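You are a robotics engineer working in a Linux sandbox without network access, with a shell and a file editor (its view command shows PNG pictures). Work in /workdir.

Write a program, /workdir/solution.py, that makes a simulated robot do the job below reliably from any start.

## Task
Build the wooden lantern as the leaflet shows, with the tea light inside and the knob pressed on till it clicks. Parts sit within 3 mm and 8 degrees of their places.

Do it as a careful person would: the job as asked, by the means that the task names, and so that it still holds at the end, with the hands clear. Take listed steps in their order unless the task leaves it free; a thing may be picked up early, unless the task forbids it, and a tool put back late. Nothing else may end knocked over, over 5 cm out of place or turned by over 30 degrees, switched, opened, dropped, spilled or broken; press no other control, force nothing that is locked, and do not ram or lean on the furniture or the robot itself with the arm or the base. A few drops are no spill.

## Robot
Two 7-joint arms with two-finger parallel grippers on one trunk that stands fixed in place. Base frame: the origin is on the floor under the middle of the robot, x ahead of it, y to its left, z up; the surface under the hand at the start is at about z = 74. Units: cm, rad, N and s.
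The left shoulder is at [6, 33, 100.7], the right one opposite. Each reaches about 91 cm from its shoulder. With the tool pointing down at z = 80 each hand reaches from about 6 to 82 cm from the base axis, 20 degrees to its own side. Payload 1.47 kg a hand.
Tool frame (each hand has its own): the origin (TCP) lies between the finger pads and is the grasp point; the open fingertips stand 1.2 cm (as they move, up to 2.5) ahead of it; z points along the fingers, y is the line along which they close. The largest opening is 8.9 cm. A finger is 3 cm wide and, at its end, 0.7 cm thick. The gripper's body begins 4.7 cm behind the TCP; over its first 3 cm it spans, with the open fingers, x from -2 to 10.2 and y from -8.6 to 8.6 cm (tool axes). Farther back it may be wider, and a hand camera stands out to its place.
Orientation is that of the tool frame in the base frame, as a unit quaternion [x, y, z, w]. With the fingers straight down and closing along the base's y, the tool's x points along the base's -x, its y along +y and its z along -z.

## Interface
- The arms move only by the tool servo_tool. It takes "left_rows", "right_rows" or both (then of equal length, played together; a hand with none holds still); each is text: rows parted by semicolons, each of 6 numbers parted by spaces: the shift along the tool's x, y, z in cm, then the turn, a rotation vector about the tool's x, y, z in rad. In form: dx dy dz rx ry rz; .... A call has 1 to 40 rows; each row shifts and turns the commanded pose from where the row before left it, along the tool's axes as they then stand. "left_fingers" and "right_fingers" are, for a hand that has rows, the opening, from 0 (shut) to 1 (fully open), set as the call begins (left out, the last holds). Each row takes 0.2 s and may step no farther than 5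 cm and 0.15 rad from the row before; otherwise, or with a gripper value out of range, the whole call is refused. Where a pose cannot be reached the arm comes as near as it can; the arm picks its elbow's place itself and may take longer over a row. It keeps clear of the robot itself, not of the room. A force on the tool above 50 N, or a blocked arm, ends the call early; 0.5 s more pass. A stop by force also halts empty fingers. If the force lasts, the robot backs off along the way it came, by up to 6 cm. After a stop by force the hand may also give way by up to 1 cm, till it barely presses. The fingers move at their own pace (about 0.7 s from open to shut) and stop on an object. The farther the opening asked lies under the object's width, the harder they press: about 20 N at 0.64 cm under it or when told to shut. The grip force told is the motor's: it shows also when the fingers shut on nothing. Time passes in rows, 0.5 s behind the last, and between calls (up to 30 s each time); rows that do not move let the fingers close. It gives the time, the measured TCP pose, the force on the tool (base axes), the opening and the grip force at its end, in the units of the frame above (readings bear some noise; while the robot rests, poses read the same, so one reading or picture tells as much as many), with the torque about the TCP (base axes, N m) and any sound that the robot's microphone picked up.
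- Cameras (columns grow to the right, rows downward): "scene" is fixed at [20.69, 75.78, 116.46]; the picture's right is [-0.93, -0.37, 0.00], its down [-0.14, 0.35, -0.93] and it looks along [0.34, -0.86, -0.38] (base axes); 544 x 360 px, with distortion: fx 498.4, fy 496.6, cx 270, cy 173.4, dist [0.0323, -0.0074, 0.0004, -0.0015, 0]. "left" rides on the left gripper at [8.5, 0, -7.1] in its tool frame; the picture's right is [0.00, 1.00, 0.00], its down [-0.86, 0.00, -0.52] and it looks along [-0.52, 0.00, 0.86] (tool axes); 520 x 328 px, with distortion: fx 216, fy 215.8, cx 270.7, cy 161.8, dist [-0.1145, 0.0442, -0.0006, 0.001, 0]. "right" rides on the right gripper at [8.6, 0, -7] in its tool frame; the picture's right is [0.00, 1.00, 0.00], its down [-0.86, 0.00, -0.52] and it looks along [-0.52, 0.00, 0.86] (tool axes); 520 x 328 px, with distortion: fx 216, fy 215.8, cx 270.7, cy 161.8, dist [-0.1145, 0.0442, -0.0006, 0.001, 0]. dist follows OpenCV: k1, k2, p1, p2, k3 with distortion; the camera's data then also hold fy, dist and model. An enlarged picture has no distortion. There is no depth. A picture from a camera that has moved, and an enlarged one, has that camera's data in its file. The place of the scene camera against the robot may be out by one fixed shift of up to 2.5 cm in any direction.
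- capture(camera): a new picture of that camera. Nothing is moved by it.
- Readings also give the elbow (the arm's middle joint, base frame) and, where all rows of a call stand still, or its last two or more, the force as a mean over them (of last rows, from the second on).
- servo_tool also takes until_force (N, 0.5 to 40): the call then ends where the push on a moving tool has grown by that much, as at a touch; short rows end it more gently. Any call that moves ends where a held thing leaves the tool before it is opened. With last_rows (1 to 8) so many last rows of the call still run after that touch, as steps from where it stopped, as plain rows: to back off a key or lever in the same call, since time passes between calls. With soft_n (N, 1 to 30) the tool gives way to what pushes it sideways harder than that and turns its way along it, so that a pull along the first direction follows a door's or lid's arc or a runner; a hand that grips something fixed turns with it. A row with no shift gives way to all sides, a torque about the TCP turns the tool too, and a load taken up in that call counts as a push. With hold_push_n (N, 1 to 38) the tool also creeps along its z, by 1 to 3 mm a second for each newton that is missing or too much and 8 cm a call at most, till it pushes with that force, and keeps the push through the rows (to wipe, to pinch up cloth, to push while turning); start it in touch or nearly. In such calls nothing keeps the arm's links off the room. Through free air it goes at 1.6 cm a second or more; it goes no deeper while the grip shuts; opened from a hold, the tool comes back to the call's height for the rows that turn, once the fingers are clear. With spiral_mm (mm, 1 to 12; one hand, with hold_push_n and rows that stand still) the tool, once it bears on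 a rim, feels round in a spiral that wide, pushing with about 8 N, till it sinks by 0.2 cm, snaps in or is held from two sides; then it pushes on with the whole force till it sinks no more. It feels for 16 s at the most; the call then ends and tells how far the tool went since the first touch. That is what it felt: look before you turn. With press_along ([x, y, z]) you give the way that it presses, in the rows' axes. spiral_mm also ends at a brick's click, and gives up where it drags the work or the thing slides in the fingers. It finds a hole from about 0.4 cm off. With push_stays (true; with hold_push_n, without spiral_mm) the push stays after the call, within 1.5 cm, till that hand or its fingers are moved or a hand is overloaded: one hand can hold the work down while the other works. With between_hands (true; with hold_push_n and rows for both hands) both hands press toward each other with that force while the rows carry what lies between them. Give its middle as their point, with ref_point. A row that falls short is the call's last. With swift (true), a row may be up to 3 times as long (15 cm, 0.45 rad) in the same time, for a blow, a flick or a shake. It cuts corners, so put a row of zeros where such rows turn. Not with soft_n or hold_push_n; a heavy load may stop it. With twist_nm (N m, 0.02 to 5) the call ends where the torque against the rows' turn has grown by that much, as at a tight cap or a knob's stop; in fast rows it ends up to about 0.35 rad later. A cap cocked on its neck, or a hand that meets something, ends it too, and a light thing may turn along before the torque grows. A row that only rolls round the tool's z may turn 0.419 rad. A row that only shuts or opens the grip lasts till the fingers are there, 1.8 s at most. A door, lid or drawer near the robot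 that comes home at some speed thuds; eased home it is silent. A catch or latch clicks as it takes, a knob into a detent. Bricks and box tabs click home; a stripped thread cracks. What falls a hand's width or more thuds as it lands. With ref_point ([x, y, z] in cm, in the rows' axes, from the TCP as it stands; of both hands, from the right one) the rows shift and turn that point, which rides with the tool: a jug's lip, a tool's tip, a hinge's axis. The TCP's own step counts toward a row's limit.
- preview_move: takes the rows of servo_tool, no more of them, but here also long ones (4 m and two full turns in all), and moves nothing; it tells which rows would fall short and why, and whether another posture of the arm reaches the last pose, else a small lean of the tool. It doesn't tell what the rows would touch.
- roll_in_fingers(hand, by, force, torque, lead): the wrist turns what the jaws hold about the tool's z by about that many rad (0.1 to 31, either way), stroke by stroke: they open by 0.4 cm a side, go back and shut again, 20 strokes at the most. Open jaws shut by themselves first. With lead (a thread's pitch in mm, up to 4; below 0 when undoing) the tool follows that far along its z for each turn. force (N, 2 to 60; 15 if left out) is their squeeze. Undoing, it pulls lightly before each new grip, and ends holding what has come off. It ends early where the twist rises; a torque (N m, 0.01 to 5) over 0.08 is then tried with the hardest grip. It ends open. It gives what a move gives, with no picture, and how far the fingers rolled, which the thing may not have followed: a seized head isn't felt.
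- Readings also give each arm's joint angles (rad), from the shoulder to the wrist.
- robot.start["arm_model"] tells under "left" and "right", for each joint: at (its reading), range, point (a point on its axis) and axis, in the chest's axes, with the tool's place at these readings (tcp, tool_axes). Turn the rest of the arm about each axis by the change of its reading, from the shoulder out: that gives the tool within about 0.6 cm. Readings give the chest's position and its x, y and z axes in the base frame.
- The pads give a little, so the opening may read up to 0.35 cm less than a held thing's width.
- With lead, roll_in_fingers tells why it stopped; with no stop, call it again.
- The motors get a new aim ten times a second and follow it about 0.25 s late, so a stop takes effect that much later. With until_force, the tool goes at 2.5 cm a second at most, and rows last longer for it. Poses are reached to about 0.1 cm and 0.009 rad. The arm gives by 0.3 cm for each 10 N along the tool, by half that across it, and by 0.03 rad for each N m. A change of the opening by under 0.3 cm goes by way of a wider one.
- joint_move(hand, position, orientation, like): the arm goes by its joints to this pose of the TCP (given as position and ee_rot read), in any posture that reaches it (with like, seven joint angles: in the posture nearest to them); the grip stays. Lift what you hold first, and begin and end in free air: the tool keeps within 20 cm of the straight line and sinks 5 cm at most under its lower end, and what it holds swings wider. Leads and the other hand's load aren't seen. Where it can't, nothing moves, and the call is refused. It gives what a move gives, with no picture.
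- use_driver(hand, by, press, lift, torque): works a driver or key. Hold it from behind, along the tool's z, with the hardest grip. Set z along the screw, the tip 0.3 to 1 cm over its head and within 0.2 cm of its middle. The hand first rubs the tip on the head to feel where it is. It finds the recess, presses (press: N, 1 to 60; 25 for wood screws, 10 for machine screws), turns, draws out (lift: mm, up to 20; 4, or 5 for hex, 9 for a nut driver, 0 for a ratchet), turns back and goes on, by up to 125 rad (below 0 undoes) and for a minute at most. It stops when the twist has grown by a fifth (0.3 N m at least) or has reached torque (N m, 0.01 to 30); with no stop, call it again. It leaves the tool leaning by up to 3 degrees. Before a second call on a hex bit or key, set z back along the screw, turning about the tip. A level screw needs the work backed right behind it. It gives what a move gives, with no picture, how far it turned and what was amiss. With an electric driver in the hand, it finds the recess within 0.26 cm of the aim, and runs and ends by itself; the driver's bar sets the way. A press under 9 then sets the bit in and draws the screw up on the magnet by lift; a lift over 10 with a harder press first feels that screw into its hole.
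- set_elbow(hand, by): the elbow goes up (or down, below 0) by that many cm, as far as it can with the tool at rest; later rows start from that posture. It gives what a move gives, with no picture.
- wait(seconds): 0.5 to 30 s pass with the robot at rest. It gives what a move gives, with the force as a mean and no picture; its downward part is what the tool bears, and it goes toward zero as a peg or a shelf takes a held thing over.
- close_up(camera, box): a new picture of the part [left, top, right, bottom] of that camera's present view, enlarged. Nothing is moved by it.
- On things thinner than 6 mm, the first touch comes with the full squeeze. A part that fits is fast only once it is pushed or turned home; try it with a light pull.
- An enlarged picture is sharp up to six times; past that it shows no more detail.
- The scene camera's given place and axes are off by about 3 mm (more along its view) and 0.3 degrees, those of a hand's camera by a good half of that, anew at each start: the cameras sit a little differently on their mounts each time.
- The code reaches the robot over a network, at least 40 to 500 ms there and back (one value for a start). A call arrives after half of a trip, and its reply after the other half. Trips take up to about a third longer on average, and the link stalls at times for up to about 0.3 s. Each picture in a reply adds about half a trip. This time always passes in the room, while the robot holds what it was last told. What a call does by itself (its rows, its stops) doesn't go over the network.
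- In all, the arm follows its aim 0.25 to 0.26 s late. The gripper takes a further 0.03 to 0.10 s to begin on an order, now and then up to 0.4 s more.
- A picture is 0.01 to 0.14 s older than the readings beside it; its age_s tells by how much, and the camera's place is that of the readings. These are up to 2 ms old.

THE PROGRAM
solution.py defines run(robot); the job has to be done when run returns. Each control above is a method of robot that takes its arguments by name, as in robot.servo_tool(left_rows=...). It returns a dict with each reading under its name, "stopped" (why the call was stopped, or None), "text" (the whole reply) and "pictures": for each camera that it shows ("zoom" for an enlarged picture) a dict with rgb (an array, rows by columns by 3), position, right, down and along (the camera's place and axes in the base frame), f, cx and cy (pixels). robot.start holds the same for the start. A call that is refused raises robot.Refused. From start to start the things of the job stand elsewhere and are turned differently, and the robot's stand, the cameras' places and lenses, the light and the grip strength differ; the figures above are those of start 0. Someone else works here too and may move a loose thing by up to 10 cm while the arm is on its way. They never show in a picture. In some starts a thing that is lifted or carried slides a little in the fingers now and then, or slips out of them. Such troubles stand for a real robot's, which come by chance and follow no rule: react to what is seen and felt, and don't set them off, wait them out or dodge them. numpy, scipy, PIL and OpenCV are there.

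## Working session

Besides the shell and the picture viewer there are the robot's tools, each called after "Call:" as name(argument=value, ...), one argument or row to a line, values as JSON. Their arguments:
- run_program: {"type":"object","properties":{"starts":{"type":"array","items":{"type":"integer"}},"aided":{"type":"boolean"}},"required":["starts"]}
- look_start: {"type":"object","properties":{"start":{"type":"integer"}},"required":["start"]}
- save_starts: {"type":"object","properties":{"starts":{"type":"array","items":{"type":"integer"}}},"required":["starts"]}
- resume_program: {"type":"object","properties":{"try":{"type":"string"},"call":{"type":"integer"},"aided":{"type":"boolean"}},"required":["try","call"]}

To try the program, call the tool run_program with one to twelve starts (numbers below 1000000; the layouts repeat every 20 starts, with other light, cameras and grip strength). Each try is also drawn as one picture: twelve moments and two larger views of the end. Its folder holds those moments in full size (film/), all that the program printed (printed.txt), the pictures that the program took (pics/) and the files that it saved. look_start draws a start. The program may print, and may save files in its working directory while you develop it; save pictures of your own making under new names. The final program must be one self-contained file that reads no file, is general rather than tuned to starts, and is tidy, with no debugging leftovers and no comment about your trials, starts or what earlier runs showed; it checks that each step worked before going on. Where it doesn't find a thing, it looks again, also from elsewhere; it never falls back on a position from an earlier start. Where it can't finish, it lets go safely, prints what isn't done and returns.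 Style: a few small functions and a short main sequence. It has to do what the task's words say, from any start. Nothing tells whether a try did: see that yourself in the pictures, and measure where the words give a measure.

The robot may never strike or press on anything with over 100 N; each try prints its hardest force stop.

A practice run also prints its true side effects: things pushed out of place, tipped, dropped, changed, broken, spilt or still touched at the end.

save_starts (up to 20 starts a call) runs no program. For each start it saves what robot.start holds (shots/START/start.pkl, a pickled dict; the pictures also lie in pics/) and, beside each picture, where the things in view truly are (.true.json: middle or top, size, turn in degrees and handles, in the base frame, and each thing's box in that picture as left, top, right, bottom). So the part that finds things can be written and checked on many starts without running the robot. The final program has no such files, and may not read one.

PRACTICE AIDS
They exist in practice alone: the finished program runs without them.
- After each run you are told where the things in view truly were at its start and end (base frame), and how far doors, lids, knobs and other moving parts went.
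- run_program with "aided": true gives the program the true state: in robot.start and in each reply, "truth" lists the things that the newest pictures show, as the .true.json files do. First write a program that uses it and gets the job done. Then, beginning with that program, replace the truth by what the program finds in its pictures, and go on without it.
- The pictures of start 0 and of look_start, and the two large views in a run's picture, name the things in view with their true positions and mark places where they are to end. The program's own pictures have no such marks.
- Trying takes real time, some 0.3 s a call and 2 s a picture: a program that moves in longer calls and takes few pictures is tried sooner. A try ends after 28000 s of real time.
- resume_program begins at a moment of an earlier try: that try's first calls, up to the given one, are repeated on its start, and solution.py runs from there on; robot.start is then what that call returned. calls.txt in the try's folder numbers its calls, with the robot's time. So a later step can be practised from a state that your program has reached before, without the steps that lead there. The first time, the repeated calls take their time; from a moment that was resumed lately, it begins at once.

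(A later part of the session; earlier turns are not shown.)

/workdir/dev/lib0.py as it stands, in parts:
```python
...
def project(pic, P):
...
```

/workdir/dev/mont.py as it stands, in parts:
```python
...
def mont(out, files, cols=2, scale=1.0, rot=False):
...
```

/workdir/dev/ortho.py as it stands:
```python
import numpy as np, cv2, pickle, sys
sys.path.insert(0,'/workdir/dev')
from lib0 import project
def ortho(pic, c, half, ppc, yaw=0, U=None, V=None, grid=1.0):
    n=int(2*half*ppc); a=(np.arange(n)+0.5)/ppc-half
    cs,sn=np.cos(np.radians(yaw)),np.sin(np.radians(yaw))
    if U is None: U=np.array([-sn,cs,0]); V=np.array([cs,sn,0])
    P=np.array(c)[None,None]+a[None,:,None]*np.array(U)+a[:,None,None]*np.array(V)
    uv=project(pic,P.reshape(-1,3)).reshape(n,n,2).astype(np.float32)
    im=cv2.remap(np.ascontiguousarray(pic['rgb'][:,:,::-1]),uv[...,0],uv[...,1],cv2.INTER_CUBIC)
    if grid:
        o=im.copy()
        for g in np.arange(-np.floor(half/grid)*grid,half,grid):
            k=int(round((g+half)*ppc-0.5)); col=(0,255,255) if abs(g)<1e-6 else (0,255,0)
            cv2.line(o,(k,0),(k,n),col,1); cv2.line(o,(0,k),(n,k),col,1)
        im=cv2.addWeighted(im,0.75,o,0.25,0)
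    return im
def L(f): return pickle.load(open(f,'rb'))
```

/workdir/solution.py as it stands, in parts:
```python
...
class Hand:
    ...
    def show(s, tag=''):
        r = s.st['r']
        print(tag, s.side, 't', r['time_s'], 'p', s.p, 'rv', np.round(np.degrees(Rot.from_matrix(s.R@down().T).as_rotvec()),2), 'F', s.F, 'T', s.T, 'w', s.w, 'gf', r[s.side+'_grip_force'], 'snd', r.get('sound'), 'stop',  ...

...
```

Call:
run_program(
  starts=[0],
)

```text
start 0: the program ran to its end; ended at 341 s after 219 calls; force stops 0; side effects: none; picture: runs/005_start0/film.png
truly, at the start (base frame, cm): battery tea light middle [35.0, 17.1, 76.8], turned 10.0 degrees; lantern post middle [42.5, 33.0, 81.3], turned -90.0 degrees; lantern post middle [47.5, 33.0, 81.3], turned -90.0 degrees; lantern post middle [52.5, 33.0, 81.3], turned -90.0 degrees; lantern post middle [57.5, 33.0, 81.3], turned -90.0 degrees; lantern panel middle [44.0, 21.0, 80.1], turned -90.0 degrees; lantern panel middle [48.0, 21.0, 80.1], turned -90.0 degrees; lantern panel middle [52.0, 21.0, 80.1], turned -90.0 degrees; lantern panel middle [56.0, 21.0, 80.1], turned -90.0 degrees; lantern frame middle [53.5, -12.5, 75.5], turned -86.0 degrees; lantern roof middle [35.5, -22.9, 78.0], turned 57.0 degrees; lantern knob middle [62.7, 1.5, 75.3], turned -126.0 degrees; lantern base middle [50.0, 3.5, 75.8], turned -90.0 degrees; lantern project board middle [46.0, 3.5, 75.1], turned -90.0 degrees; lantern leaflet middle [79.7, 4.5, 87.3], turned -89.0 degrees
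truly, at the end (base frame, cm): battery tea light middle [40.0, 5.7, 76.8], turned 7.0 degrees; lantern post middle [41.9, 29.2, 81.3], turned -89.0 degrees; lantern post middle [46.9, 29.2, 81.3], turned -90.0 degrees; lantern post middle [52.1, 30.6, 81.5], turned -89.0 degrees; lantern post middle [56.9, 31.3, 81.5], turned -89.0 degrees; lantern panel middle [38.2, 17.1, 75.9], turned -90.0 degrees; lantern panel middle [47.8, 17.2, 80.1], turned -89.0 degrees; lantern panel middle [51.3, 17.2, 80.1], turned -89.0 degrees; lantern panel middle [55.5, 17.3, 80.1], turned -89.0 degrees; lantern frame middle [53.3, -12.5, 75.5], turned -86.0 degrees; lantern roof middle [35.7, -26.6, 78.0], turned 57.0 degrees; lantern knob middle [63.2, 1.1, 75.3], turned -108.0 degrees; lantern project board middle [45.7, -0.3, 75.1], turned -89.0 degrees; lantern base middle [49.6, 0.5, 75.8], turned -87.0 degrees; lantern leaflet middle [79.7, 4.5, 87.3], turned -89.0 degrees; tea towel middle [70.7, -45.0, 76.1], its own corners [[82.1, -36.1, 75.4], [81.8, -44.7, 75.0], [61.1, -54.2, 74.1], [73.8, -40.9, 78.6]], 21% lying open
ed in row 21 (left hand): the arm was blocked (hand on something outside); the commanded pose is now the measured one
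   stopped: stopped in row 4 (left hand): the arm was blocked (hand on something outside); the commanded pose is now the measured one
viewer left t 241.3 p [ 50.6   -5.02 103.78] rv [-105.34  103.93   35.74] F [ 1.2 -0.6  0.6] T [-0.01 -0.02  0.04] w 8.9 gf 0.0 snd None stop None
[0.72       0.37539981 1.10817003] [2.609, -1.37, -2.011, 1.895, 1.454, 1.395, -2.916]
   stopped: stopped in row 3 (left hand): the arm was blocked (forearm on something outside); the commanded pose is now the measured one
   stopped: stopped in row 4 (right hand): the force on the tool changed by as much as was asked; the commanded pose now lies on the row's line, as far along as the tool got
post left t 269.1 p [42.6  32.98 87.06] rv [ 0.  0. 90.] F [0.8 0.3 0. ] T [ 0.01  0.01 -0.02] w 0.01 gf 15.8 snd None stop None
 out left t 270.9 p [42.63 33.   89.95] rv [ 0.  0. 90.] F [ 0.2 -0.8 -0.3] T [ 0.01 -0.02 -0.02] w 0.01 gf 16.2 snd None stop None
 up left t 275.2 p [ 50.08  14.97 111.96] rv [ 0.  0. 90.] F [ 0.  -0.2  0. ] T [ 0.   -0.01  0.03] w 0.01 gf 16.4 snd None stop None
viewer right t 284.2 p [ 50.04   3.34 102.34] rv [ 91.67  91.52 -52.09] F [ 1.1 -0.2  0.9] T [ 0.02 -0.01  0.01] w 8.88 gf 0.0 snd None stop None
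back left t 298.6 p [42.46 33.   86.98] rv [ 0.13  0.13 90.  ] F [-0.5 -0.7  0.2] T [ 0.02  0.01 -0.01] w 0.01 gf 16.2 snd None stop None
panel left t 308.7 p [43.79 21.13 85.6 ] rv [ 0.38  0.38 90.  ] F [-2.  -0.1  0.5] T [-0.06  0.25  0.  ] w 0.46 gf 18.2 snd None stop None
 out left t 310.5 p [43.95 21.05 88.69] rv [ 0.  0. 90.] F [-0.4  0.   0. ] T [-0.02  0.04 -0.04] w 0.41 gf 18.1 snd None stop None
 up left t 316.5 p [ 50.06  14.96 112.04] rv [  -0.     -0.18 -179.89] F [ 0.5 -0.3 -0.1] T [0.03 0.02 0.  ] w 0.41 gf 17.8 snd None stop None
viewer right t 324.5 p [ 50.14   3.49 102.61] rv [ 91.44  91.89 -51.59] F [ 0.4  0.6 -0.4] T [-0.01  0.01  0.02] w 8.88 gf 0.0 snd None stop None
   stopped: stopped in row 5 (left hand): the force on the tool changed by as much as was asked; the commanded pose now lies on the row's line, as far along as the tool got
back left t 337.9 p [43.88 20.87 87.  ] rv [ 0.   0.  90.4] F [-0.1  0.7  1.1] T [-0.01  0.    0.01] w 0.41 gf 17.8 snd None stop stopped in row 5 (left hand): the force on the tool changed by as much as was asked; the commanded pose now lies on the row's line, as far along as the tool got
```

```bash
cd /workdir; d=runs/005_start0; sed -n '1,24p;49,70p' $d/log.txt | tr -d '[],' | tr -s ' '; python3 - <<'E'
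import sys; sys.path.insert(0,'dev')
from ortho import *; from mont import mont
d='runs/005_start0/'
ims=[]
for n,h,ppc,g in [('roof',6,50,0.5),('knob',2,150,0.2),('tea',3,100,0.2),('panel',6,50,0.5)]:
    z=L(d+n+'_side_z.pkl'); ims.append(ortho(z,z['P'],h,ppc,U=np.array([1,0,0]),V=np.array([0,0,-1]),grid=g))
z=L(d+'panel_tip_z.pkl'); ims.append(ortho(z,z['P'],4,75,U=np.array([1,0,0]),V=np.array([0,0,-1]),grid=0.5))
ims.append(np.vstack([cv2.imread(d+'frame_side_z.png')[:300],cv2.imread(d+'panel_own_z.png')[:300]]))
mont('v/a.png',ims,3,0.9)
E
```

```text
0 0.04 0. 0. 0.11 -0.01 0.01 1.161 0.531 -0.738 1.517 0.368 1.241 -2.421
0 0.08 0. 0. 0.1 -0.01 0.02 1.159 0.531 -0.738 1.517 0.368 1.241 -2.423
0 0.12 0. 0. 0.2 -0.12 0.03 1.161 0.531 -0.737 1.515 0.368 1.241 -2.419
0 0.16 0. 0. 0.31 -0.11 -0.01 1.164 0.529 -0.737 1.518 0.367 1.239 -2.417
0 0.2 0. 0. 0.29 -0.11 -0.01 1.162 0.529 -0.737 1.518 0.367 1.239 -2.417
0 0.24 0. 0. 0.3 -0.11 -0.1 1.162 0.527 -0.737 1.517 0.367 1.241 -2.417
0 0.28 0. 0. 0.31 -0.11 -0.09 1.162 0.527 -0.737 1.517 0.367 1.241 -2.417
0 0.32 0. 0. 0.4 -0.13 -0.09 1.166 0.525 -0.737 1.52 0.365 1.241 -2.416
0 0.28 0. 0. 0.39 -0.13 -0.09 1.166 0.525 -0.737 1.52 0.365 1.241 -2.416
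0 0.24 0. 0. 0.28 -0.22 -0.05 1.161 0.531 -0.735 1.511 0.367 1.243 -2.416
0 0.2 0. 0. 0.28 -0.19 -0.06 1.161 0.531 -0.735 1.513 0.367 1.243 -2.416
0 0.16 0. 0. 0.3 -0.11 -0.07 1.162 0.527 -0.735 1.518 0.365 1.241 -2.417
0 0.12 0. 0. 0.29 -0.1 -0.06 1.162 0.527 -0.735 1.518 0.365 1.241 -2.417
0 0.08 0. 0. 0.18 -0.09 -0.05 1.159 0.529 -0.735 1.515 0.367 1.243 -2.419
0 0.04 0. 0. 0.18 -0.09 -0.06 1.159 0.529 -0.735 1.515 0.367 1.243 -2.419
0 -0. 0. 0. 0.18 -0.09 -0.06 1.159 0.529 -0.735 1.515 0.367 1.243 -2.419
0 -0.04 0. 0. 0.09 -0.09 -0.05 1.155 0.532 -0.733 1.511 0.367 1.243 -2.419
0 -0.08 0. 0. -0. -0.09 0.06 1.152 0.534 -0.733 1.51 0.368 1.243 -2.423
0 -0.12 0. 0. -0. -0.09 0.04 1.154 0.534 -0.733 1.511 0.368 1.241 -2.423
0 -0.16 0. 0. -0.13 -0.09 -0.07 1.15 0.536 -0.731 1.506 0.368 1.246 -2.423
0 -0.12 0. 0. -0.1 -0.09 0.04 1.15 0.536 -0.731 1.508 0.37 1.243 -2.423
0 -0.08 0. 0. -0.09 -0.1 -0.07 1.15 0.536 -0.731 1.506 0.368 1.244 -2.423
0 -0.04 0. 0. -0.09 -0.1 -0.06 1.15 0.536 -0.731 1.506 0.368 1.244 -2.423
0 -0. 0. 0. -0. -0.19 -0.01 1.15 0.536 -0.73 1.504 0.368 1.244 -2.419
updown 0.08 -0.26 -0.02 1.166 0.543 -0.749 1.503 0.38 1.25 -2.426
updown 0.09 -0.16 -0.04 1.162 0.538 -0.744 1.508 0.375 1.246 -2.424
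updown 0.15 -0.16 0. 1.159 0.534 -0.737 1.511 0.37 1.243 -2.419
updown 0.07 -0.23 0.12 1.15 0.536 -0.726 1.508 0.367 1.241 -2.417
updown 0.03 -0.21 0.06 1.155 0.538 -0.735 1.508 0.372 1.243 -2.421
updown 0.05 -0.07 0.01 1.15 0.532 -0.728 1.511 0.365 1.243 -2.419
updown 0.05 -0.15 -0.02 1.147 0.527 -0.721 1.513 0.361 1.237 -2.416
updown 0.06 -0.15 -0.05 1.164 0.536 -0.745 1.511 0.375 1.243 -2.424
down 0.04 -0.12 0.27 1.164 0.536 -0.744 1.52 0.377 1.234 -2.426
down 0.02 -0.17 0.61 1.162 0.541 -0.74 1.524 0.379 1.225 -2.426
down 0.04 -0.07 0.92 1.162 0.539 -0.738 1.534 0.379 1.216 -2.428
down 0.01 -0.08 1.23 1.161 0.543 -0.737 1.539 0.38 1.21 -2.429
down -0. -0.13 1.58 1.159 0.546 -0.733 1.543 0.382 1.201 -2.431
down -0.02 -0.14 1.79 1.159 0.548 -0.731 1.546 0.384 1.196 -2.431
down -0.02 -0.16 2.13 1.157 0.55 -0.728 1.552 0.386 1.187 -2.433
down 0.03 -0.13 2.38 1.157 0.552 -0.726 1.557 0.387 1.182 -2.433
down 0.03 -0.12 2.76 1.157 0.553 -0.723 1.564 0.387 1.173 -2.435
down 0.12 -0.14 2.99 1.159 0.553 -0.721 1.571 0.389 1.164 -2.435
wait 0.11 -0.11 3.01
wait 0.11 -0.11 3.01
wait 0.12 -0.12 3.01
```

View /workdir/v/a.png

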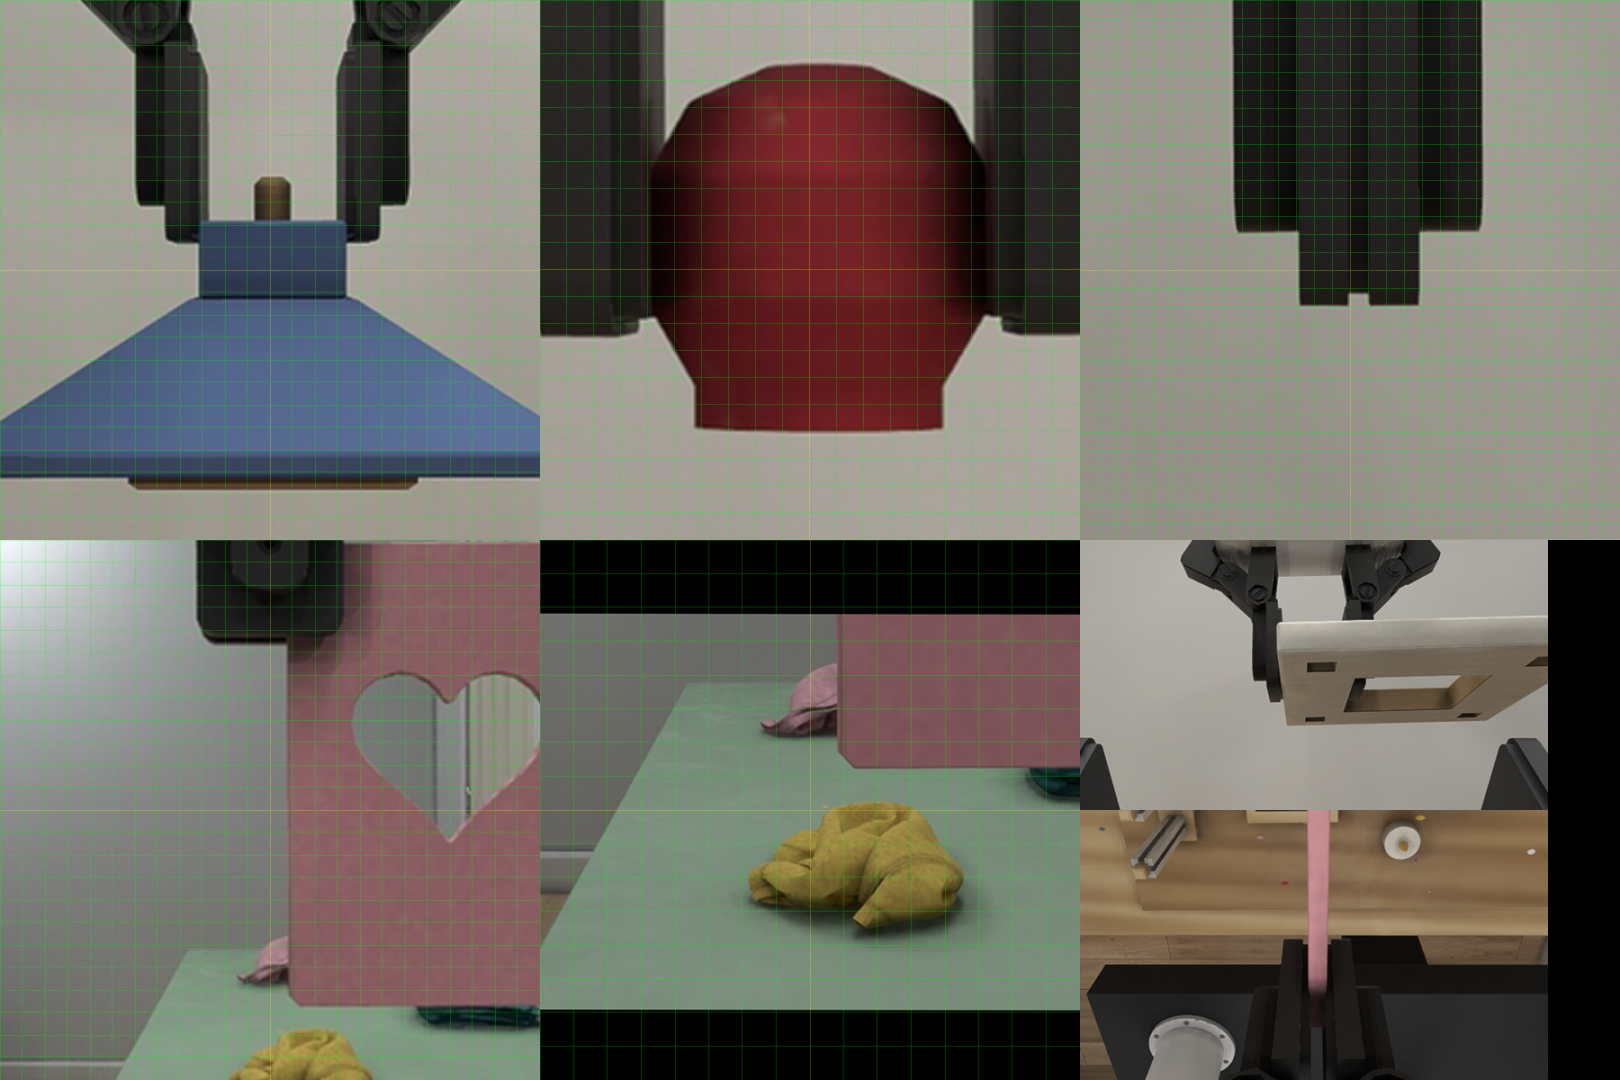

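Call:
save_starts(
  starts=[20,21,22,23,24,25,26,27,28,29,30,31,32,33,34,35,36,37,38,39],
)

```text
shots/20: start.pkl, pics/000_scene.true.json, pics/000_right.true.json, pics/000_left.true.json
shots/21: start.pkl, pics/000_scene.true.json, pics/000_right.true.json, pics/000_left.true.json
shots/22: start.pkl, pics/000_scene.true.json, pics/000_right.true.json, pics/000_left.true.json
shots/23: start.pkl, pics/000_scene.true.json, pics/000_right.true.json, pics/000_left.true.json
shots/24: start.pkl, pics/000_scene.true.json, pics/000_right.true.json, pics/000_left.true.json
shots/25: start.pkl, pics/000_scene.true.json, pics/000_right.true.json, pics/000_left.true.json
shots/26: start.pkl, pics/000_scene.true.json, pics/000_right.true.json, pics/000_left.true.json
shots/27: start.pkl, pics/000_scene.true.json, pics/000_right.true.json, pics/000_left.true.json
shots/28: start.pkl, pics/000_scene.true.json, pics/000_right.true.json, pics/000_left.true.json
shots/29: start.pkl, pics/000_scene.true.json, pics/000_right.true.json, pics/000_left.true.json
shots/30: start.pkl, pics/000_scene.true.json, pics/000_right.true.json, pics/000_left.true.json
shots/31: start.pkl, pics/000_scene.true.json, pics/000_right.true.json, pics/000_left.true.json
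shots/32: start.pkl, pics/000_scene.true.json, pics/000_right.true.json, pics/000_left.true.json
shots/33: start.pkl, pics/000_scene.true.json, pics/000_right.true.json, pics/000_left.true.json
shots/34: start.pkl, pics/000_scene.true.json, pics/000_right.true.json, pics/000_left.true.json
shots/35: start.pkl, pics/000_scene.true.json, pics/000_right.true.json, pics/000_left.true.json
shots/36: start.pkl, pics/000_scene.true.json, pics/000_right.true.json, pics/000_left.true.json
shots/37: start.pkl, pics/000_scene.true.json, pics/000_right.true.json, pics/000_left.true.json
shots/38: start.pkl, pics/000_scene.true.json, pics/000_right.true.json, pics/000_left.true.json
shots/39: start.pkl, pics/000_scene.true.json, pics/000_right.true.json, pics/000_left.true.json
```

```bash
cd /workdir
python3 - <<'E'
import sys,json; sys.path.insert(0,'dev')
from ortho import *
S={}
for i in range(40):
    s=L(f'shots/{i}/start.pkl')
    for c in ('left','right'):
        pic=s['pictures'][c]; im=cv2.blur(pic['rgb'],(2,2)).astype(float)
        T=json.load(open(f'shots/{i}/pics/000_{c}.true.json'))['things']
        def add(n,P):
            u,v=project(pic,P)[0]
            if 5<u<515 and 5<v<190: S.setdefault(n,[]).append(im[int(v+.5),int(u+.5)])
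        for t in T:
            if 'size' not in t: continue
            p=np.array(t['centre']); a=np.radians(t['yaw']); e=np.array([np.cos(a),np.sin(a),0])
            n=t['name']
            if 'base' in n: add('base',p+3.8*e+[0,0,.9])
            if 'frame' in n: add('frame',p+4.3*e+[0,0,.6]); add('frame',p-4.3*e+[0,0,.6])
            if 'roof' in n: add('roof',p+3.5*e+[0,0,-.7]); add('roof',p-3.5*e+[0,0,-.7])
            if 'knob' in n: add('knob',p+[0,0,.5])
            if 'tea l' in n: add('tea',p+[-1.1,0,0])
            if 'panel' in n: add('panel',p+[0,2.8,3.5])
            if 'post' in n and c=='left': add('post',p+[-.6,-.6,3])
            if 'board' in n:
                for d in ([-8,28,0],[-8,-12,0],[-10,45,0],[0,42,0]): add('wood',p+d)
        add('finger',pic['position']+0); S.setdefault('fing',[]).append(im[240,165])
        print(i,c,pic['f'],pic['rgb'].shape,end='; ') if i in(1,2,21) else None
print()
for n,v in S.items():
    v=np.array(v); r,g,b=v.T+1
    q=lambda x:np.percentile(x,[0,3,10,50,90,97,100]).round(2).tolist()
    print(n,len(v),'V',q(v.max(1).round()),'\n   ln r/g',q(np.log(r/g)),'\n   ln b/g',q(np.log(b/g)))
E
```

```text
1 left 216.0 (328, 520, 3); 1 right 216.0 (328, 520, 3); 2 left 216.0 (328, 520, 3); 2 right 216.0 (328, 520, 3); 21 left 216.0 (328, 520, 3); 21 right 216.0 (328, 520, 3); 
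tea 62 V [139.0, 162.47, 182.1, 202.0, 229.9, 237.19, 246.0] 
   ln r/g [-0.06, -0.03, -0.01, 0.02, 0.04, 0.05, 0.08] 
   ln b/g [-0.08, -0.07, -0.07, -0.05, -0.02, -0.01, -0.01]
post 93 V [103.0, 108.04, 117.0, 131.0, 156.0, 168.48, 178.0] 
   ln r/g [0.01, 0.02, 0.03, 0.06, 0.09, 0.11, 0.13] 
   ln b/g [-0.19, -0.18, -0.13, -0.08, -0.05, -0.04, -0.03]
panel 159 V [96.0, 102.0, 110.0, 128.0, 151.0, 166.04, 194.0] 
   ln r/g [0.3, 0.34, 0.38, 0.45, 0.5, 0.51, 0.56] 
   ln b/g [-0.03, -0.01, 0.01, 0.05, 0.09, 0.1, 0.11]
frame 109 V [170.0, 182.0, 187.8, 203.0, 229.8, 252.36, 255.0] 
   ln r/g [-0.05, -0.03, -0.02, 0.0, 0.03, 0.04, 0.05] 
   ln b/g [-0.09, -0.06, -0.05, -0.03, 0.0, 0.0, 0.02]
roof 79 V [73.0, 88.02, 95.0, 120.0, 148.2, 160.0, 163.0] 
   ln r/g [-0.31, -0.29, -0.25, -0.22, -0.05, 0.09, 0.18] 
   ln b/g [-0.26, -0.1, 0.16, 0.33, 0.36, 0.38, 0.38]
base 62 V [111.0, 120.49, 125.0, 136.5, 156.0, 168.17, 187.0] 
   ln r/g [-0.27, -0.26, -0.24, -0.21, -0.18, -0.16, -0.15] 
   ln b/g [0.27, 0.3, 0.31, 0.33, 0.35, 0.36, 0.37]
wood 217 V [83.0, 119.0, 131.0, 163.0, 204.0, 214.0, 237.0] 
   ln r/g [-0.23, 0.01, 0.11, 0.17, 0.24, 0.26, 0.29] 
   ln b/g [-0.43, -0.38, -0.35, -0.28, -0.21, -0.03, 0.35]
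fing 80 V [18.0, 19.37, 24.0, 35.0, 42.0, 43.0, 47.0] 
   ln r/g [-0.1, -0.04, 0.0, 0.03, 0.09, 0.1, 0.15] 
   ln b/g [-0.18, -0.14, -0.13, -0.06, -0.02, 0.0, 0.08]
knob 40 V [114.0, 121.51, 125.9, 143.5, 159.1, 162.83, 168.0] 
   ln r/g [1.0, 1.02, 1.04, 1.09, 1.13, 1.14, 1.16] 
   ln b/g [0.1, 0.1, 0.1, 0.13, 0.16, 0.19, 0.21]/workdir/dev/lib0.py:67: RuntimeWarning: invalid value encountered in divide
  x, y = x/z, y/z
```

```bash
cd /workdir; mkdir -p src; cat > src/1_geo.py <<'E'
"""Builds the wooden lantern: base, tea light, posts, panels, frame, roof, knob.

Every part has a model made of coloured convex solids. The models are fitted to the colour
edges in the hand cameras' pictures, and they serve to choose grasps that touch nothing else.
Poses are 4 x 4 matrices in the base frame, lengths are in cm.
"""
import itertools

import cv2
import numpy as np
from numpy.linalg import inv, norm
from scipy.ndimage import gaussian_filter1d, map_coordinates
from scipy.optimize import least_squares
from scipy.spatial import ConvexHull
from scipy.spatial.transform import Rotation


class Trouble(Exception):
    """A step did not work out."""


# ---------------------------------------------------------------- poses

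def pose(shift=(0, 0, 0), turn=(0, 0, 0)):
    T = np.eye(4)
    T[:3, :3] = Rotation.from_rotvec(turn).as_matrix()
    T[:3, 3] = shift
    return T


def screw(T):
    """Shift and rotation vector of a pose."""
    return np.r_[T[:3, 3], Rotation.from_matrix(T[:3, :3]).as_rotvec()]


def spin(degrees, axis=2):
    return pose(turn=np.radians(degrees) * np.eye(3)[axis])


def raised(T, height):
    return pose((0, 0, height)) @ T


def apply(T, points):
    return np.asarray(points, float) @ T[:3, :3].T + T[:3, 3]


def pointing_down(at, yaw=0, lean=0):
    """Tool pose; with lean above 0 the fingers point away from the camera's side."""
    return pose(at) @ spin(yaw) @ spin(180 - lean, 1)


def heading(T):
    """Split a tool pose into its yaw and the tilt that is left."""
    x, y, z, w = Rotation.from_matrix((T @ spin(180, 1))[:3, :3]).as_quat()
    yaw = np.degrees(2 * np.arctan2(z, w))
    return yaw, screw(spin(-yaw) @ T @ spin(180, 1))[3:]


# ---------------------------------------------------------------- shapes

class Solid:
    """A convex body of one colour."""

    def __init__(self, colour, points, planes=None):
        self.colour, self.points = colour, np.array(points, float)
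        if planes is None:
            planes = np.unique(ConvexHull(self.points).equations.round(5), axis=0)
        self.planes = planes

    def moved(self, T):
        normals = self.planes[:, :3] @ T[:3, :3].T
        return Solid(self.colour, apply(T, self.points), np.c_[normals, self.planes[:, 3] - normals @ T[:3, 3]])

    def distance(self, points):
        return (points @ self.planes[:, :3].T + self.planes[:, 3]).max(axis=-1)

    def hit(self, eye, rays):
        """How far along each ray the body is met; infinite where it is missed."""
        slope = rays @ self.planes[:, :3].T + 1e-12
        reach = -(self.planes[:, :3] @ eye + self.planes[:, 3]) / slope
        enter = np.where(slope < 0, reach, 0).max(axis=1)
        leave = np.where(slope > 0, reach, np.inf).min(axis=1)
        return np.where(enter < leave, enter, np.inf)


def box(colour, xs, ys, zs):
    return Solid(colour, list(itertools.product(xs, ys, zs)))


def square(colour, levels, at=(0, 0)):
    """Square body from (half width, height) pairs."""
    return Solid(colour, [(at[0] + i * r, at[1] + j * r, z) for r, z in levels for i, j in CORNERS])


def turned(colour, levels):
    """Round body from (radius, height) pairs."""
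    angles = np.radians(np.arange(0, 360, 15))
    return Solid(colour, [(r * np.cos(a), r * np.sin(a), z) for r, z in levels for a in angles])


CORNERS = [(1, 1), (1, -1), (-1, -1), (-1, 1)]
PITCH = 4.22
BASE_TOP, RECESS, POST, FRAME, TENON = 1.8, 0.7, 10.45, 1.2, 1.1
EAVE, BLOCK = 0.75, 5.2
HOLES = [(i * PITCH, j * PITCH) for i, j in CORNERS]

SHAPES = {
    'base': [square('blue', [(5.8, 0), (5.8, 1.72), (5.74, BASE_TOP)]),
             turned('wood', [(1.95, BASE_TOP), (1.95, BASE_TOP + 0.002)])]
    + [square('wood', [(0.52, BASE_TOP), (0.52, BASE_TOP + 0.002)], at) for at in HOLES],
    'tea light': [turned('white', [(1.82, 0), (1.9, 0.08), (1.9, 1.82), (1.82, 1.9)]),
                  turned('wood', [(0.3, 1.9), (0.48, 2.5), (0.06, 3.9)])],
    'post': [square('white', [(0.32, 0), (0.32, POST)], (0.58 * i, 0.58 * j)) for i, j in CORNERS]
    + [square('white', [(0.5, 0), (0.5, POST - 0.002)]),
       square('wood', [(0.35, -TENON), (0.5, 0.15 - TENON), (0.5, 0)]),
       square('wood', [(0.5, POST), (0.5, POST + TENON - 0.15), (0.35, POST + TENON)])],
    'panel': [Solid('pink', [(i * x, j * 0.2, z) for x, z in [(3.4, 0), (3.65, 0.25), (3.65, 10.35)]
                             for i, j in CORNERS])],
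    'frame': [square('white', [(5.8, 0), (5.8, 1.12), (5.74, FRAME)]),
              square('wood', [(2.8, FRAME), (2.8, FRAME + 0.002)])]
    + [square('wood', [(0.55, FRAME), (0.55, FRAME + 0.002)], at) for at in HOLES],
    'roof': [square('blue', [(5.3, EAVE), (5.3, 1.15), (1.65, 3.65)]),
             square('blue', [(1.5, 3.65), (1.5, BLOCK)]),
             square('wood', [(2.6, 0), (2.75, 0.15), (2.75, EAVE)]),
             turned('wood', [(0.4, BLOCK), (0.4, 6.05), (0.27, 6.2)])],
    'knob': [turned('red', [(0.9, 0.3), (1.24, 0.95), (1.24, 1.85), (0.95, 2.35), (0.35, 2.6)]),
             turned('red', [(0.9, 0), (0.9, 0.3)])],
}
COLOURS = {'blue': (-0.22, 0.33, 0.22), 'white': (0.02, -0.04, 0.16), 'pink': (0.46, 0.06, 0.22),
           'red': (1.15, 0.13, 0.42), 'wood': (0.22, -0.34, 0.19)}


class Part:
    def __init__(self, kind, where):
        self.kind, self.pose = kind, where

    def solids(self, where=None):
        return [s.moved(self.pose if where is None else where) for s in SHAPES[self.kind]]


def fingertip(opening):
    """How far the fingertips stand ahead of the TCP; they swing on links of 5.5 cm."""
    return np.sqrt(5.5 ** 2 - (opening / 2 - 0.9) ** 2) - 3.0


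def gripper(opening):
    """The hand in its tool frame: pads, fingers, links, body and camera."""
    tip, y = fingertip(opening), opening / 2
    finger = [box('dark', (-1.55, 1.55), (y, y + 0.72), (tip - 4.6, tip)),
              box('dark', (-1.0, 1.0), (y, y + 1.45), (tip - 4.6, tip - 0.8)),
              Solid('dark', [(x, b, z) for x in (-1.7, 1.7) for b, z in
                             [(y, tip - 3.9), (y + 1.9, tip - 3.9), (y + 4.2, -4.7), (y + 4.2, -8), (1, -8)]])]
    return (finger + [s.moved(spin(180)) for s in finger]
            + [box('dark', (-3.8, 3.8), (-5.2, 5.2), (-24, -7.7)), box('dark', (6.3, 10.4), (-2.5, 2.5), (-11, -4.7))])
E
cat > src/2_vision.py <<'E'


# ---------------------------------------------------------------- seeing

class View:
    """One picture of a hand camera."""

    def __init__(self, arm, picture):
        self.arm, self.picture, self.rgb = arm, picture, picture['rgb'].astype(np.float32)
        self.given = np.eye(4)
        self.given[:3] = np.c_[picture['right'], picture['down'], picture['along'], picture['position']]
        self.tool, self.opening, self.f = arm.pose, arm.opening, picture['f']
        self.hand = [s.moved(self.tool) for s in gripper(self.opening)[:6]]
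        self.masks = {}

    @property
    def camera(self):
        return self.given @ self.arm.mount_error

    def project(self, points):
        x, y, z = np.moveaxis(apply(inv(self.camera), points), -1, 0)
        x, y = x / np.maximum(z, 0.5), y / np.maximum(z, 0.5)
        k1, k2, p1, p2, k3 = self.picture.get('dist', np.zeros(5))
        r2 = np.minimum(x * x + y * y, 3.0)
        gain = 1 + r2 * (k1 + r2 * (k2 + r2 * k3))
        u = x * gain + 2 * p1 * x * y + p2 * (r2 + 2 * x * x)
        v = y * gain + 2 * p2 * x * y + p1 * (r2 + 2 * y * y)
        return np.stack([self.f * u + self.picture['cx'], self.picture.get('fy', self.f) * v + self.picture['cy']], -1)

    def covers(self, pixels, margin=0):
        return ((pixels > margin) & (pixels < np.array(self.rgb.shape[1::-1]) - 1 - margin)).all(axis=-1)

    def mask(self, colour):
        """How much each pixel has that colour, from 0 to 1."""
        if colour not in self.masks:
            r, g, b = np.moveaxis(cv2.GaussianBlur(self.rgb, (0, 0), 0.7) + 2, -1, 0)
            red, blue, spread = COLOURS[colour]
            off = np.hypot(np.log(r / g) - red, np.log(b / g) - blue) / spread
            lit = np.clip((np.maximum(r, b) - (55 if colour == 'white' else 22)) / 15, 0, 1)
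            self.masks[colour] = np.clip(2.5 - 2 * off, 0, 1) * lit
        return self.masks[colour]


def sample(image, pixels):
    return map_coordinates(image, [pixels[..., 1], pixels[..., 0]], order=1, mode='nearest')


def outline(view, solids, others):
    """Points on the colour edges of the solids that the view should show.

    Gives the points, their outward normals in the picture and the colours inside and outside.
    """
    points, normals, owners = [], [], []
    for index, solid in enumerate(solids):
        pixels = view.project(solid.points)
        ring = cv2.convexHull(pixels.astype(np.float32), returnPoints=False)[:, 0]
        sides = pixels[np.roll(ring, -1)] - pixels[ring]
        lengths = norm(sides, axis=1) + 1e-9
        ends = np.cumsum(lengths)
        along = np.arange(1.5, ends[-1], np.clip(ends[-1] / 120, 3, 9))
        side = np.searchsorted(ends, along)
        share = ((ends[side] - along) / lengths[side])[:, None]
        points.append(solid.points[ring[side]] * share + solid.points[np.roll(ring, -1)[side]] * (1 - share))
        normals.append(sides[side, ::-1] * (1, -1) / lengths[side, None])
        owners.append(np.full(len(side), index))
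    points, normals, owners = (np.concatenate(a) for a in (points, normals, owners))
    everything = solids + others + view.hand
    eye, rays = view.camera[:3, 3], points - view.camera[:3, 3]
    pixel = normals @ view.camera[:3, :2].T * (rays @ view.camera[:3, 2])[:, None] / view.f
    colours = np.array([s.colour for s in everything] + [''])
    first = []
    for step in (-0.7, 1.0, 3.0):
        depths = [s.hit(eye, rays + step * pixel) for s in everything] + [np.full(len(rays), 1e6)]
        first.append(np.argmin(depths, axis=0))
    inner, outer, beyond = (colours[i] for i in first)
    keep = ((first[0] == owners) & (outer != inner) & (outer == beyond) & (outer != 'dark')
            & ((inner != 'wood') | (outer != '')) & view.covers(view.project(points), 4))
    return points[keep], normals[keep], inner[keep], outer[keep]


def find_edges(view, solids, others, span):
    """Search up to span cm across the expected edges. Gives points, normals, found pixels and hits."""
    points, normals, inner, outer = outline(view, solids, others)
    expected = view.project(points)
    if not len(points):
        return points, normals, expected, np.zeros(0, bool)
    limit = max(2.5, span * view.f / np.median(norm(points - view.camera[:3, 3], axis=1)))
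    steps = np.arange(-limit - 3, limit + 3, 0.5)
    lines = expected[:, None] + normals[:, None] * steps[:, None]
    profile = np.zeros(lines.shape[:2])
    for colour in (set(inner) | set(outer)) - {'', 'wood'}:
        profile += sample(view.mask(colour), lines) * (1.0 * (inner == colour) - (outer == colour))[:, None]
    drop = -gaussian_filter1d(profile, 2.5, axis=1, order=1) * 6.3
    best = (drop * (1 - 0.5 * (steps / limit) ** 2) * (abs(steps) <= limit)).argmax(axis=1)
    found = expected + normals * steps[best, None]
    across = np.arange(-2.5, 2.6, 0.5)
    for _ in range(2):
        lines = found[:, None] + normals[:, None] * across[:, None]
        shades = np.stack([sample(view.rgb[..., c], lines) for c in range(3)], -1)
        contrast = shades[:, :2].mean(axis=1) - shades[:, -2:].mean(axis=1)
        slope = np.maximum(-(np.diff(shades, axis=1) * contrast[:, None]).sum(axis=2), 1e-6) ** 2
        found = found + normals * (slope @ (across[1:] - 0.25) / slope.sum(axis=1))[:, None]
    return points, normals, found, (drop[np.arange(len(best)), best] > 0.35) & view.covers(found, 2)


def misfit(view, edges, change=np.eye(4)):
    """Pixels by which the found edges lie off the model after that change of its pose."""
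    points, normals, found, hits = edges
    return ((view.project(apply(change, points[hits])) - found[hits]) * normals[hits]).sum(axis=1)


def agreement(view, solids, others):
    """Share of the expected edge points that the picture bears out, and their number."""
    edges = find_edges(view, solids, others, 0.1)
    return (abs(misfit(view, edges)) < 1.0 + view.f / 800).sum() / max(len(edges[0]), 12), len(edges[0])


def fit(views, shape, guess, slack, others=(), spans=(0.7, 0.3, 0.12)):
    """Fit a shape's pose to the views, within slack (six deviations in its own axes) of the guess.

    Gives the pose and the agreement of the worst view.
    """
    change, others = np.zeros(6), list(others)
    for span in spans:
        where = guess @ pose(change[:3], change[3:])
        edges = [find_edges(view, [s.moved(where) for s in shape], others, span) for view in views]
        width = max(0.5, 4 * span)

        def residuals(x):
            moved = guess @ pose(x[:3], x[3:]) @ inv(where)
            off = np.concatenate([misfit(view, e, moved) for view, e in zip(views, edges)]) / width
            return np.r_[np.sign(off) * np.sqrt(np.log1p(off ** 2)), 2 * x / slack]

        change = least_squares(residuals, change, x_scale=np.array(slack), max_nfev=15).x
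    where = guess @ pose(change[:3], change[3:])
    return where, min(agreement(view, [s.moved(where) for s in shape], others)[0] for view in views)


def calibrate(arm, views, base, others):
    """Find the error of the camera's mount, and the base's pose, from several views of the base."""
    x = np.zeros(12)
    for span in (1.2, 0.6, 0.25, 0.12, 0.1):
        where = base.pose @ pose(x[6:9], x[9:])
        arm.mount_error = pose(x[:3], x[3:6])
        edges = [find_edges(view, base.solids(where), others, span) for view in views]

        def residuals(x):
            arm.mount_error = pose(x[:3], x[3:6])
            moved = base.pose @ pose(x[6:9], x[9:]) @ inv(where)
            off = np.concatenate([misfit(view, e, moved) for view, e in zip(views, edges)]) / max(0.5, 6 * span)
            return np.r_[np.sign(off) * np.sqrt(np.log1p(off ** 2)), x[:3] / 0.1, x[3:6] / 0.001]

        x = least_squares(residuals, x, x_scale=np.tile([1, 1, 1, 0.03, 0.03, 0.03], 2), max_nfev=20).x
    arm.mount_error, where = pose(x[:3], x[3:6]), base.pose @ pose(x[6:9], x[9:])
    return where, min(agreement(view, base.solids(where), others)[0] for view in views)
E
cat > src/3_arm.py <<'E'


# ---------------------------------------------------------------- moving

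OPEN = 8.9
CAMERA = pose((8.5, 0, -7.1)) @ spin(-31.2, 1) @ spin(90)


class Arm:
    """One arm with its hand and camera. It keeps track of the commanded pose, its aim."""

    def __init__(self, robot, side):
        self.robot, self.side, self.reading = robot, side, robot.start
        self.sign = 1 if side == 'left' else -1
        self.shoulder = np.add(robot.start['chest position'], robot.start['arm_model'][side]['point'][1])
        self.aim, self.mount_error, self.heard = self.pose, np.eye(4), ''

    def read(self, name):
        return np.array(self.reading[f'{self.side}_{name}'])

    @property
    def pose(self):
        return pose(self.read('position'), Rotation.from_quat(self.read('ee_rot')).as_rotvec())

    @property
    def opening(self):
        return float(self.read('gripper_width'))

    def stretch(self, T):
        """Distance from shoulder to wrist, and the degrees left to the last joint's end stop."""
        x, y, z = apply(inv(T), self.shoulder) + (0, 0, 24.7)
        return np.hypot(np.hypot(x, y) - 7.6, z), np.degrees(abs(np.arctan2(y, x)))

    def strain(self, T):
        """Cost of a pose: 0 where it is easy, above 10 where the arm can hardly take it."""
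        length, play = self.stretch(T)
        return (max(length - 61.5, 0) ** 2 * 2 + max(22 - length, 0) ** 2 / 3 + max(42 - play, 0) ** 2 / 40
                + max(T[2, 2] + 0.62, 0) * 60)

    def within_reach(self, T):
        inward = np.r_[self.shoulder[:2] - T[:2, 3], 0]
        for _ in range(60):
            if self.stretch(T)[0] < 63.8:
                break
            T = pose(0.5 * inward / norm(inward)) @ T
        return T

    def winding(self, T):
        """Yaw of the tool, counted so that turning between two poses never passes the end stop."""
        bearing = np.degrees(np.arctan2(*(T[1::-1, 3] - 24.7 * T[1::-1, 2] - self.shoulder[1::-1])))
        x, y, _ = apply(inv(T), self.shoulder)
        middle = bearing + np.degrees(np.arctan2(y, x)) % 360
        if T is self.aim:
            middle = bearing + 180 + self.sign * np.degrees(self.read('joint angles')[6])
        return middle + (heading(T)[0] - middle + 180) % 360 - 180

    def play(self, poses, opening=None, **options):
        """Pass through the poses, one row each. Tells whether the move was stopped."""
        for start in range(0, len(poses), 40):
            chain = [self.aim] + poses[start:start + 40]
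            rows = [screw(inv(a) @ b) for a, b in zip(chain, chain[1:])]
            options[self.side + '_rows'] = ';'.join(' '.join(f'{v:.5f}' for v in row) for row in rows)
            if opening is not None:
                options[self.side + '_fingers'] = opening / OPEN
            self.reading = self.robot.servo_tool(**options)
            self.heard += str(self.reading.get('sound') or '')
            stopped, self.aim = self.reading['stopped'], chain[-1]
            if stopped:
                line = [a @ pose(k * r[:3], k * r[3:]) for a, r in zip(chain, rows) for k in np.linspace(0, 1, 9)]
                nearest = min(line, key=lambda T: norm(T[:3, 3] - self.pose[:3, 3]))
                self.aim = nearest if "row's line" in stopped else self.pose
                return True
        return False

    def line(self, goal, step, start=None):
        """Poses on the straight way to the goal."""
        start = self.aim if start is None else start
        way = screw(inv(start) @ goal)
        count = int(max(norm(way[:3]) / step, norm(way[3:]) / 0.13)) + 1
        return [start @ pose(way[:3] * k, way[3:] * k) for k in np.arange(1, count + 1) / count]

    def move(self, goal, step=3.0, opening=None, **options):
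        return self.play(self.line(goal, step), opening, **options)

    def grip(self, opening):
        self.play([self.aim], opening)

    def trim(self, share):
        """In free air, draw the believed aim toward the measured pose."""
        off = screw(inv(self.aim) @ self.pose)
        off *= 1 if norm(off[:3]) > 0.4 else share
        self.aim = self.aim @ pose(off[:3], off[3:])

    def travel(self, goal, level, opening=None):
        """Rise to the level, cross over while turning, and come down on the goal."""
        yaws, tilts = (self.winding(self.aim), self.winding(goal)), (heading(self.aim)[1], heading(goal)[1])
        ends = [np.r_[T[:2, 3], max(T[2, 3], level)] for T in (self.aim, goal)]
        count = int(max(norm(ends[1] - ends[0]) / 4, abs(yaws[1] - yaws[0]) / 7, norm(tilts[1] - tilts[0]) / 0.12)) + 1
        poses = []
        for k in np.linspace(0, 1, count + 1):
            at, yaw, tilt = ((1 - k) * a + k * b for a, b in (ends, yaws, tilts))
            waypoint = self.within_reach(pose(at) @ spin(yaw) @ pose(turn=tilt) @ spin(180, 1))
            poses += self.line(waypoint, 4.5, poses[-1] if poses else None)
        if self.play(poses + self.line(goal, 3.0, poses[-1]), opening):
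            raise Trouble(f'the {self.side} arm was stopped on its way: ' + self.reading['stopped'])
        self.trim(0.3)

    def settle(self, goal, point, tolerance):
        """Nudge the tool until a point that rides on it is level with its place at the goal."""
        target = apply(goal, point)
        for attempt in range(10):
            nudge = 0.03 * (attempt > 0) * np.array([np.cos(2.4 * attempt), np.sin(2.4 * attempt), 0])
            self.move(pose(nudge) @ goal, 1.0)
            self.trim(0.3)
            if (abs((apply(self.pose, point) - target) @ spin(heading(goal)[0])[:3, :2]) < tolerance).all():
                return

    def view(self, points=None):
        """A picture; where points are given, one enlarged to just hold them."""
        if points is None:
            return View(self, self.robot.capture(camera=self.side)['pictures'][self.side])
        whole = View(self, self.robot.start['pictures'][self.side])
        whole.given = self.pose @ CAMERA
        pixels, size = whole.project(points), np.array(whole.rgb.shape[1::-1])
        low, high = np.clip([pixels.min(axis=0) - 10, pixels.max(axis=0) + 10], 0, size)
        half = size / 2 * np.clip(((high - low) / size).max(), 1 / 6, 1)
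        middle = np.clip((low + high) / 2, half, size - half)
        frame = [int(v) for v in np.r_[middle - half, middle + half]]
        return View(self, self.robot.close_up(camera=self.side, box=frame)['pictures']['zoom'])


def skin(solids):
    """Points along the solids' edges and across their faces."""
    pairs = np.array([pair for s in solids for pair in itertools.combinations(s.points, 2)])
    points = np.concatenate([np.linspace(a, b, int(norm(b - a) / 0.9) + 2) for a, b in pairs])
    cells = np.round(points / np.where(points[:, 2:] < -4, 1.5, 0.4))
    return points[np.unique(cells, axis=0, return_index=True)[1]]


def clearance(points, obstacles):
    """Least distance from the points to the obstacles, up to 3 cm."""
    low, high = points.min(axis=0) - 3, points.max(axis=0) + 3
    near = [s for s in obstacles if (s.points.max(axis=0) > low).all() and (s.points.min(axis=0) < high).all()]
    return min([s.distance(points).min() for s in near] + [3.0])


def looking_at(point, distance, yaw, tilt, aside=0):
    """Tool pose whose camera sees the point from that far, tilted from the vertical and turned aside."""
    tool = pointing_down((0, 0, 0), yaw, tilt - 31.2)
    sight = apply(tool @ CAMERA @ spin(aside, 1), (0, 0, distance))
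    return pose(np.asarray(point) - sight) @ tool


HAND = skin(gripper(OPEN))


def look(arm, point, distance, obstacles, yaw=None, tilt=20, aside=0):
    """Bring the open hand to a clear, easy pose near the wished one, from which it sees the point."""
    yaw = heading(arm.aim)[0] if yaw is None else yaw
    choices = []
    for turn, lean, back in itertools.product(range(-180, 180, 20), (0, 12, -12, 24, -24), (0, 5, 10)):
        T = looking_at(point, distance + back, yaw + turn, tilt + lean, aside)
        choices.append((abs(turn) / 25 + abs(lean) / 8 + back / 3 + 2 * arm.strain(T), T))
    best, lowest = None, np.inf
    for cost, T in sorted(choices, key=lambda choice: choice[0]):
        if cost < lowest:
            cost += 10 * (3 - clearance(apply(T, HAND), obstacles))
            best, lowest = (T, cost) if cost < lowest else (best, lowest)
    arm.travel(best, max(s.points[:, 2].max() for s in obstacles if s.colour) + 7, OPEN)


def park(arm):
    arm.travel(pointing_down((30, 42 * arm.sign, 112), 110 * arm.sign), 104)
E
cat > dev/collect.py <<'E'

import pickle, time
def truth(r,name):
    return [t for t in r['truth'] if name in t['name']]
def tpose(t,dz): return pose(np.array(t['centre'])-[0,0,dz])@spin(t['yaw'])
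def dump(v): return dict(side=v.arm.side,picture=v.picture,tool=v.tool,opening=v.opening)
def run(robot):
    t0=time.time()
    L,R=Arm(robot,'left'),Arm(robot,'right')
    D={'start':robot.start,'survey':[],'cal':[],'looks':[]}
    log=open('log.txt','w')
    def note(a,tag): print(tag,a.side,a.pose[:3,3].round(1),np.round(a.stretch(a.pose),1),a.read('joint angles').round(2),a.read('elbow').round(0),'off',(a.pose-a.aim)[:3,3].round(2),a.reading['time_s'],round(time.time()-t0),file=log,flush=True)
    T={}
    def seen(r):
        for t in r['truth']:
            if 'size' in t: T[(t['name'],tuple(t['centre']))]=t
    seen(robot.start)
    park(L); note(L,'park')
    for a,pts in ((R,[(40,-38),(62,-38),(62,-10),(40,-10)]),(L,[(42,8),(62,8),(62,30),(42,30)])):
        for x,y in pts:
            a.travel(looking_at((x,y,75),42,180,8),104,OPEN); note(a,'survey'); D['survey'].append(dump(a.view()))
            seen(robot.wait(seconds=0.5))
        park(a); note(a,'park')
    G={'truth':list(T.values())}; D['truth']=G['truth']
    obst=[box('x',(0,120),(-80,80),(60,75))]
    for t in G['truth']:
        c,s=np.array(t['centre']),np.array(t['size'])/2
        if 'leaflet' not in t['name']: obst.append(box('x',(-s[0],s[0]),(-s[1],s[1]),(-s[2],s[2])).moved(tpose(t,0)))
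    B=tpose(truth(G,'base')[0],0.9); top=apply(B,(0,0,1.8))
    obst.append(Solid('',[(top[0]+x,y,z) for y in(-70,70) for x,z in((12,74),(26,100.5),(40,74))]))
    base=Part('base',B)
    for a in (L,R):
        for yaw,tilt,aside,d in ((90,40,0,26),(130,5,28,26),(180,40,0,26),(230,5,-28,26),(270,35,0,26),(180,0,0,22)):
            look(a,top,d,obst,yaw*a.sign,tilt,aside); note(a,f'cal {yaw} {tilt} -> {heading(a.pose)[0]:.0f}')
            D['cal'].append(dump(a.view(base.solids()[0].points)))
        for name in (('post','panel') if a is L else ('tea l','frame','roof','knob')):
            for t in truth(G,name)[:1]:
                c,s=np.array(t['centre']),np.array(t['size'])/2+1
                vs=[]
                for yaw,tilt in ((180,12),(90*a.sign,35)):
                    look(a,c+[0,0,3*(a is L)],22,obst,yaw,tilt); note(a,name)
                    vs.append(dump(a.view(box('x',(-s[0],s[0]),(-s[1],s[1]),(-s[2],s[2])).moved(tpose(t,0)).points)))
                D['looks'].append((t,vs))
        park(a)
    pickle.dump(D,open('data.pkl','wb'))
E
cat src/[1-3]_*.py dev/collect.py > solution.py; python3 -c "
import solution as s, numpy as np
print(s.CAMERA.round(3), len(s.HAND)); T=s.pointing_down((1,2,3),40,20); print(T.round(2), s.heading(T))"
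```

```text
[[ 0.    -0.855 -0.518  8.5  ]
 [ 1.     0.     0.     0.   ]
 [ 0.    -0.518  0.855 -7.1  ]
 [ 0.     0.     0.     1.   ]] 820
[[-0.72 -0.64  0.26  1.  ]
 [-0.6   0.77  0.22  2.  ]
 [-0.34  0.   -0.94  3.  ]
 [ 0.    0.    0.    1.  ]] (np.float64(40.0), array([-1.05740401e-17, -3.49065850e-01, -2.39752570e-17]))
```

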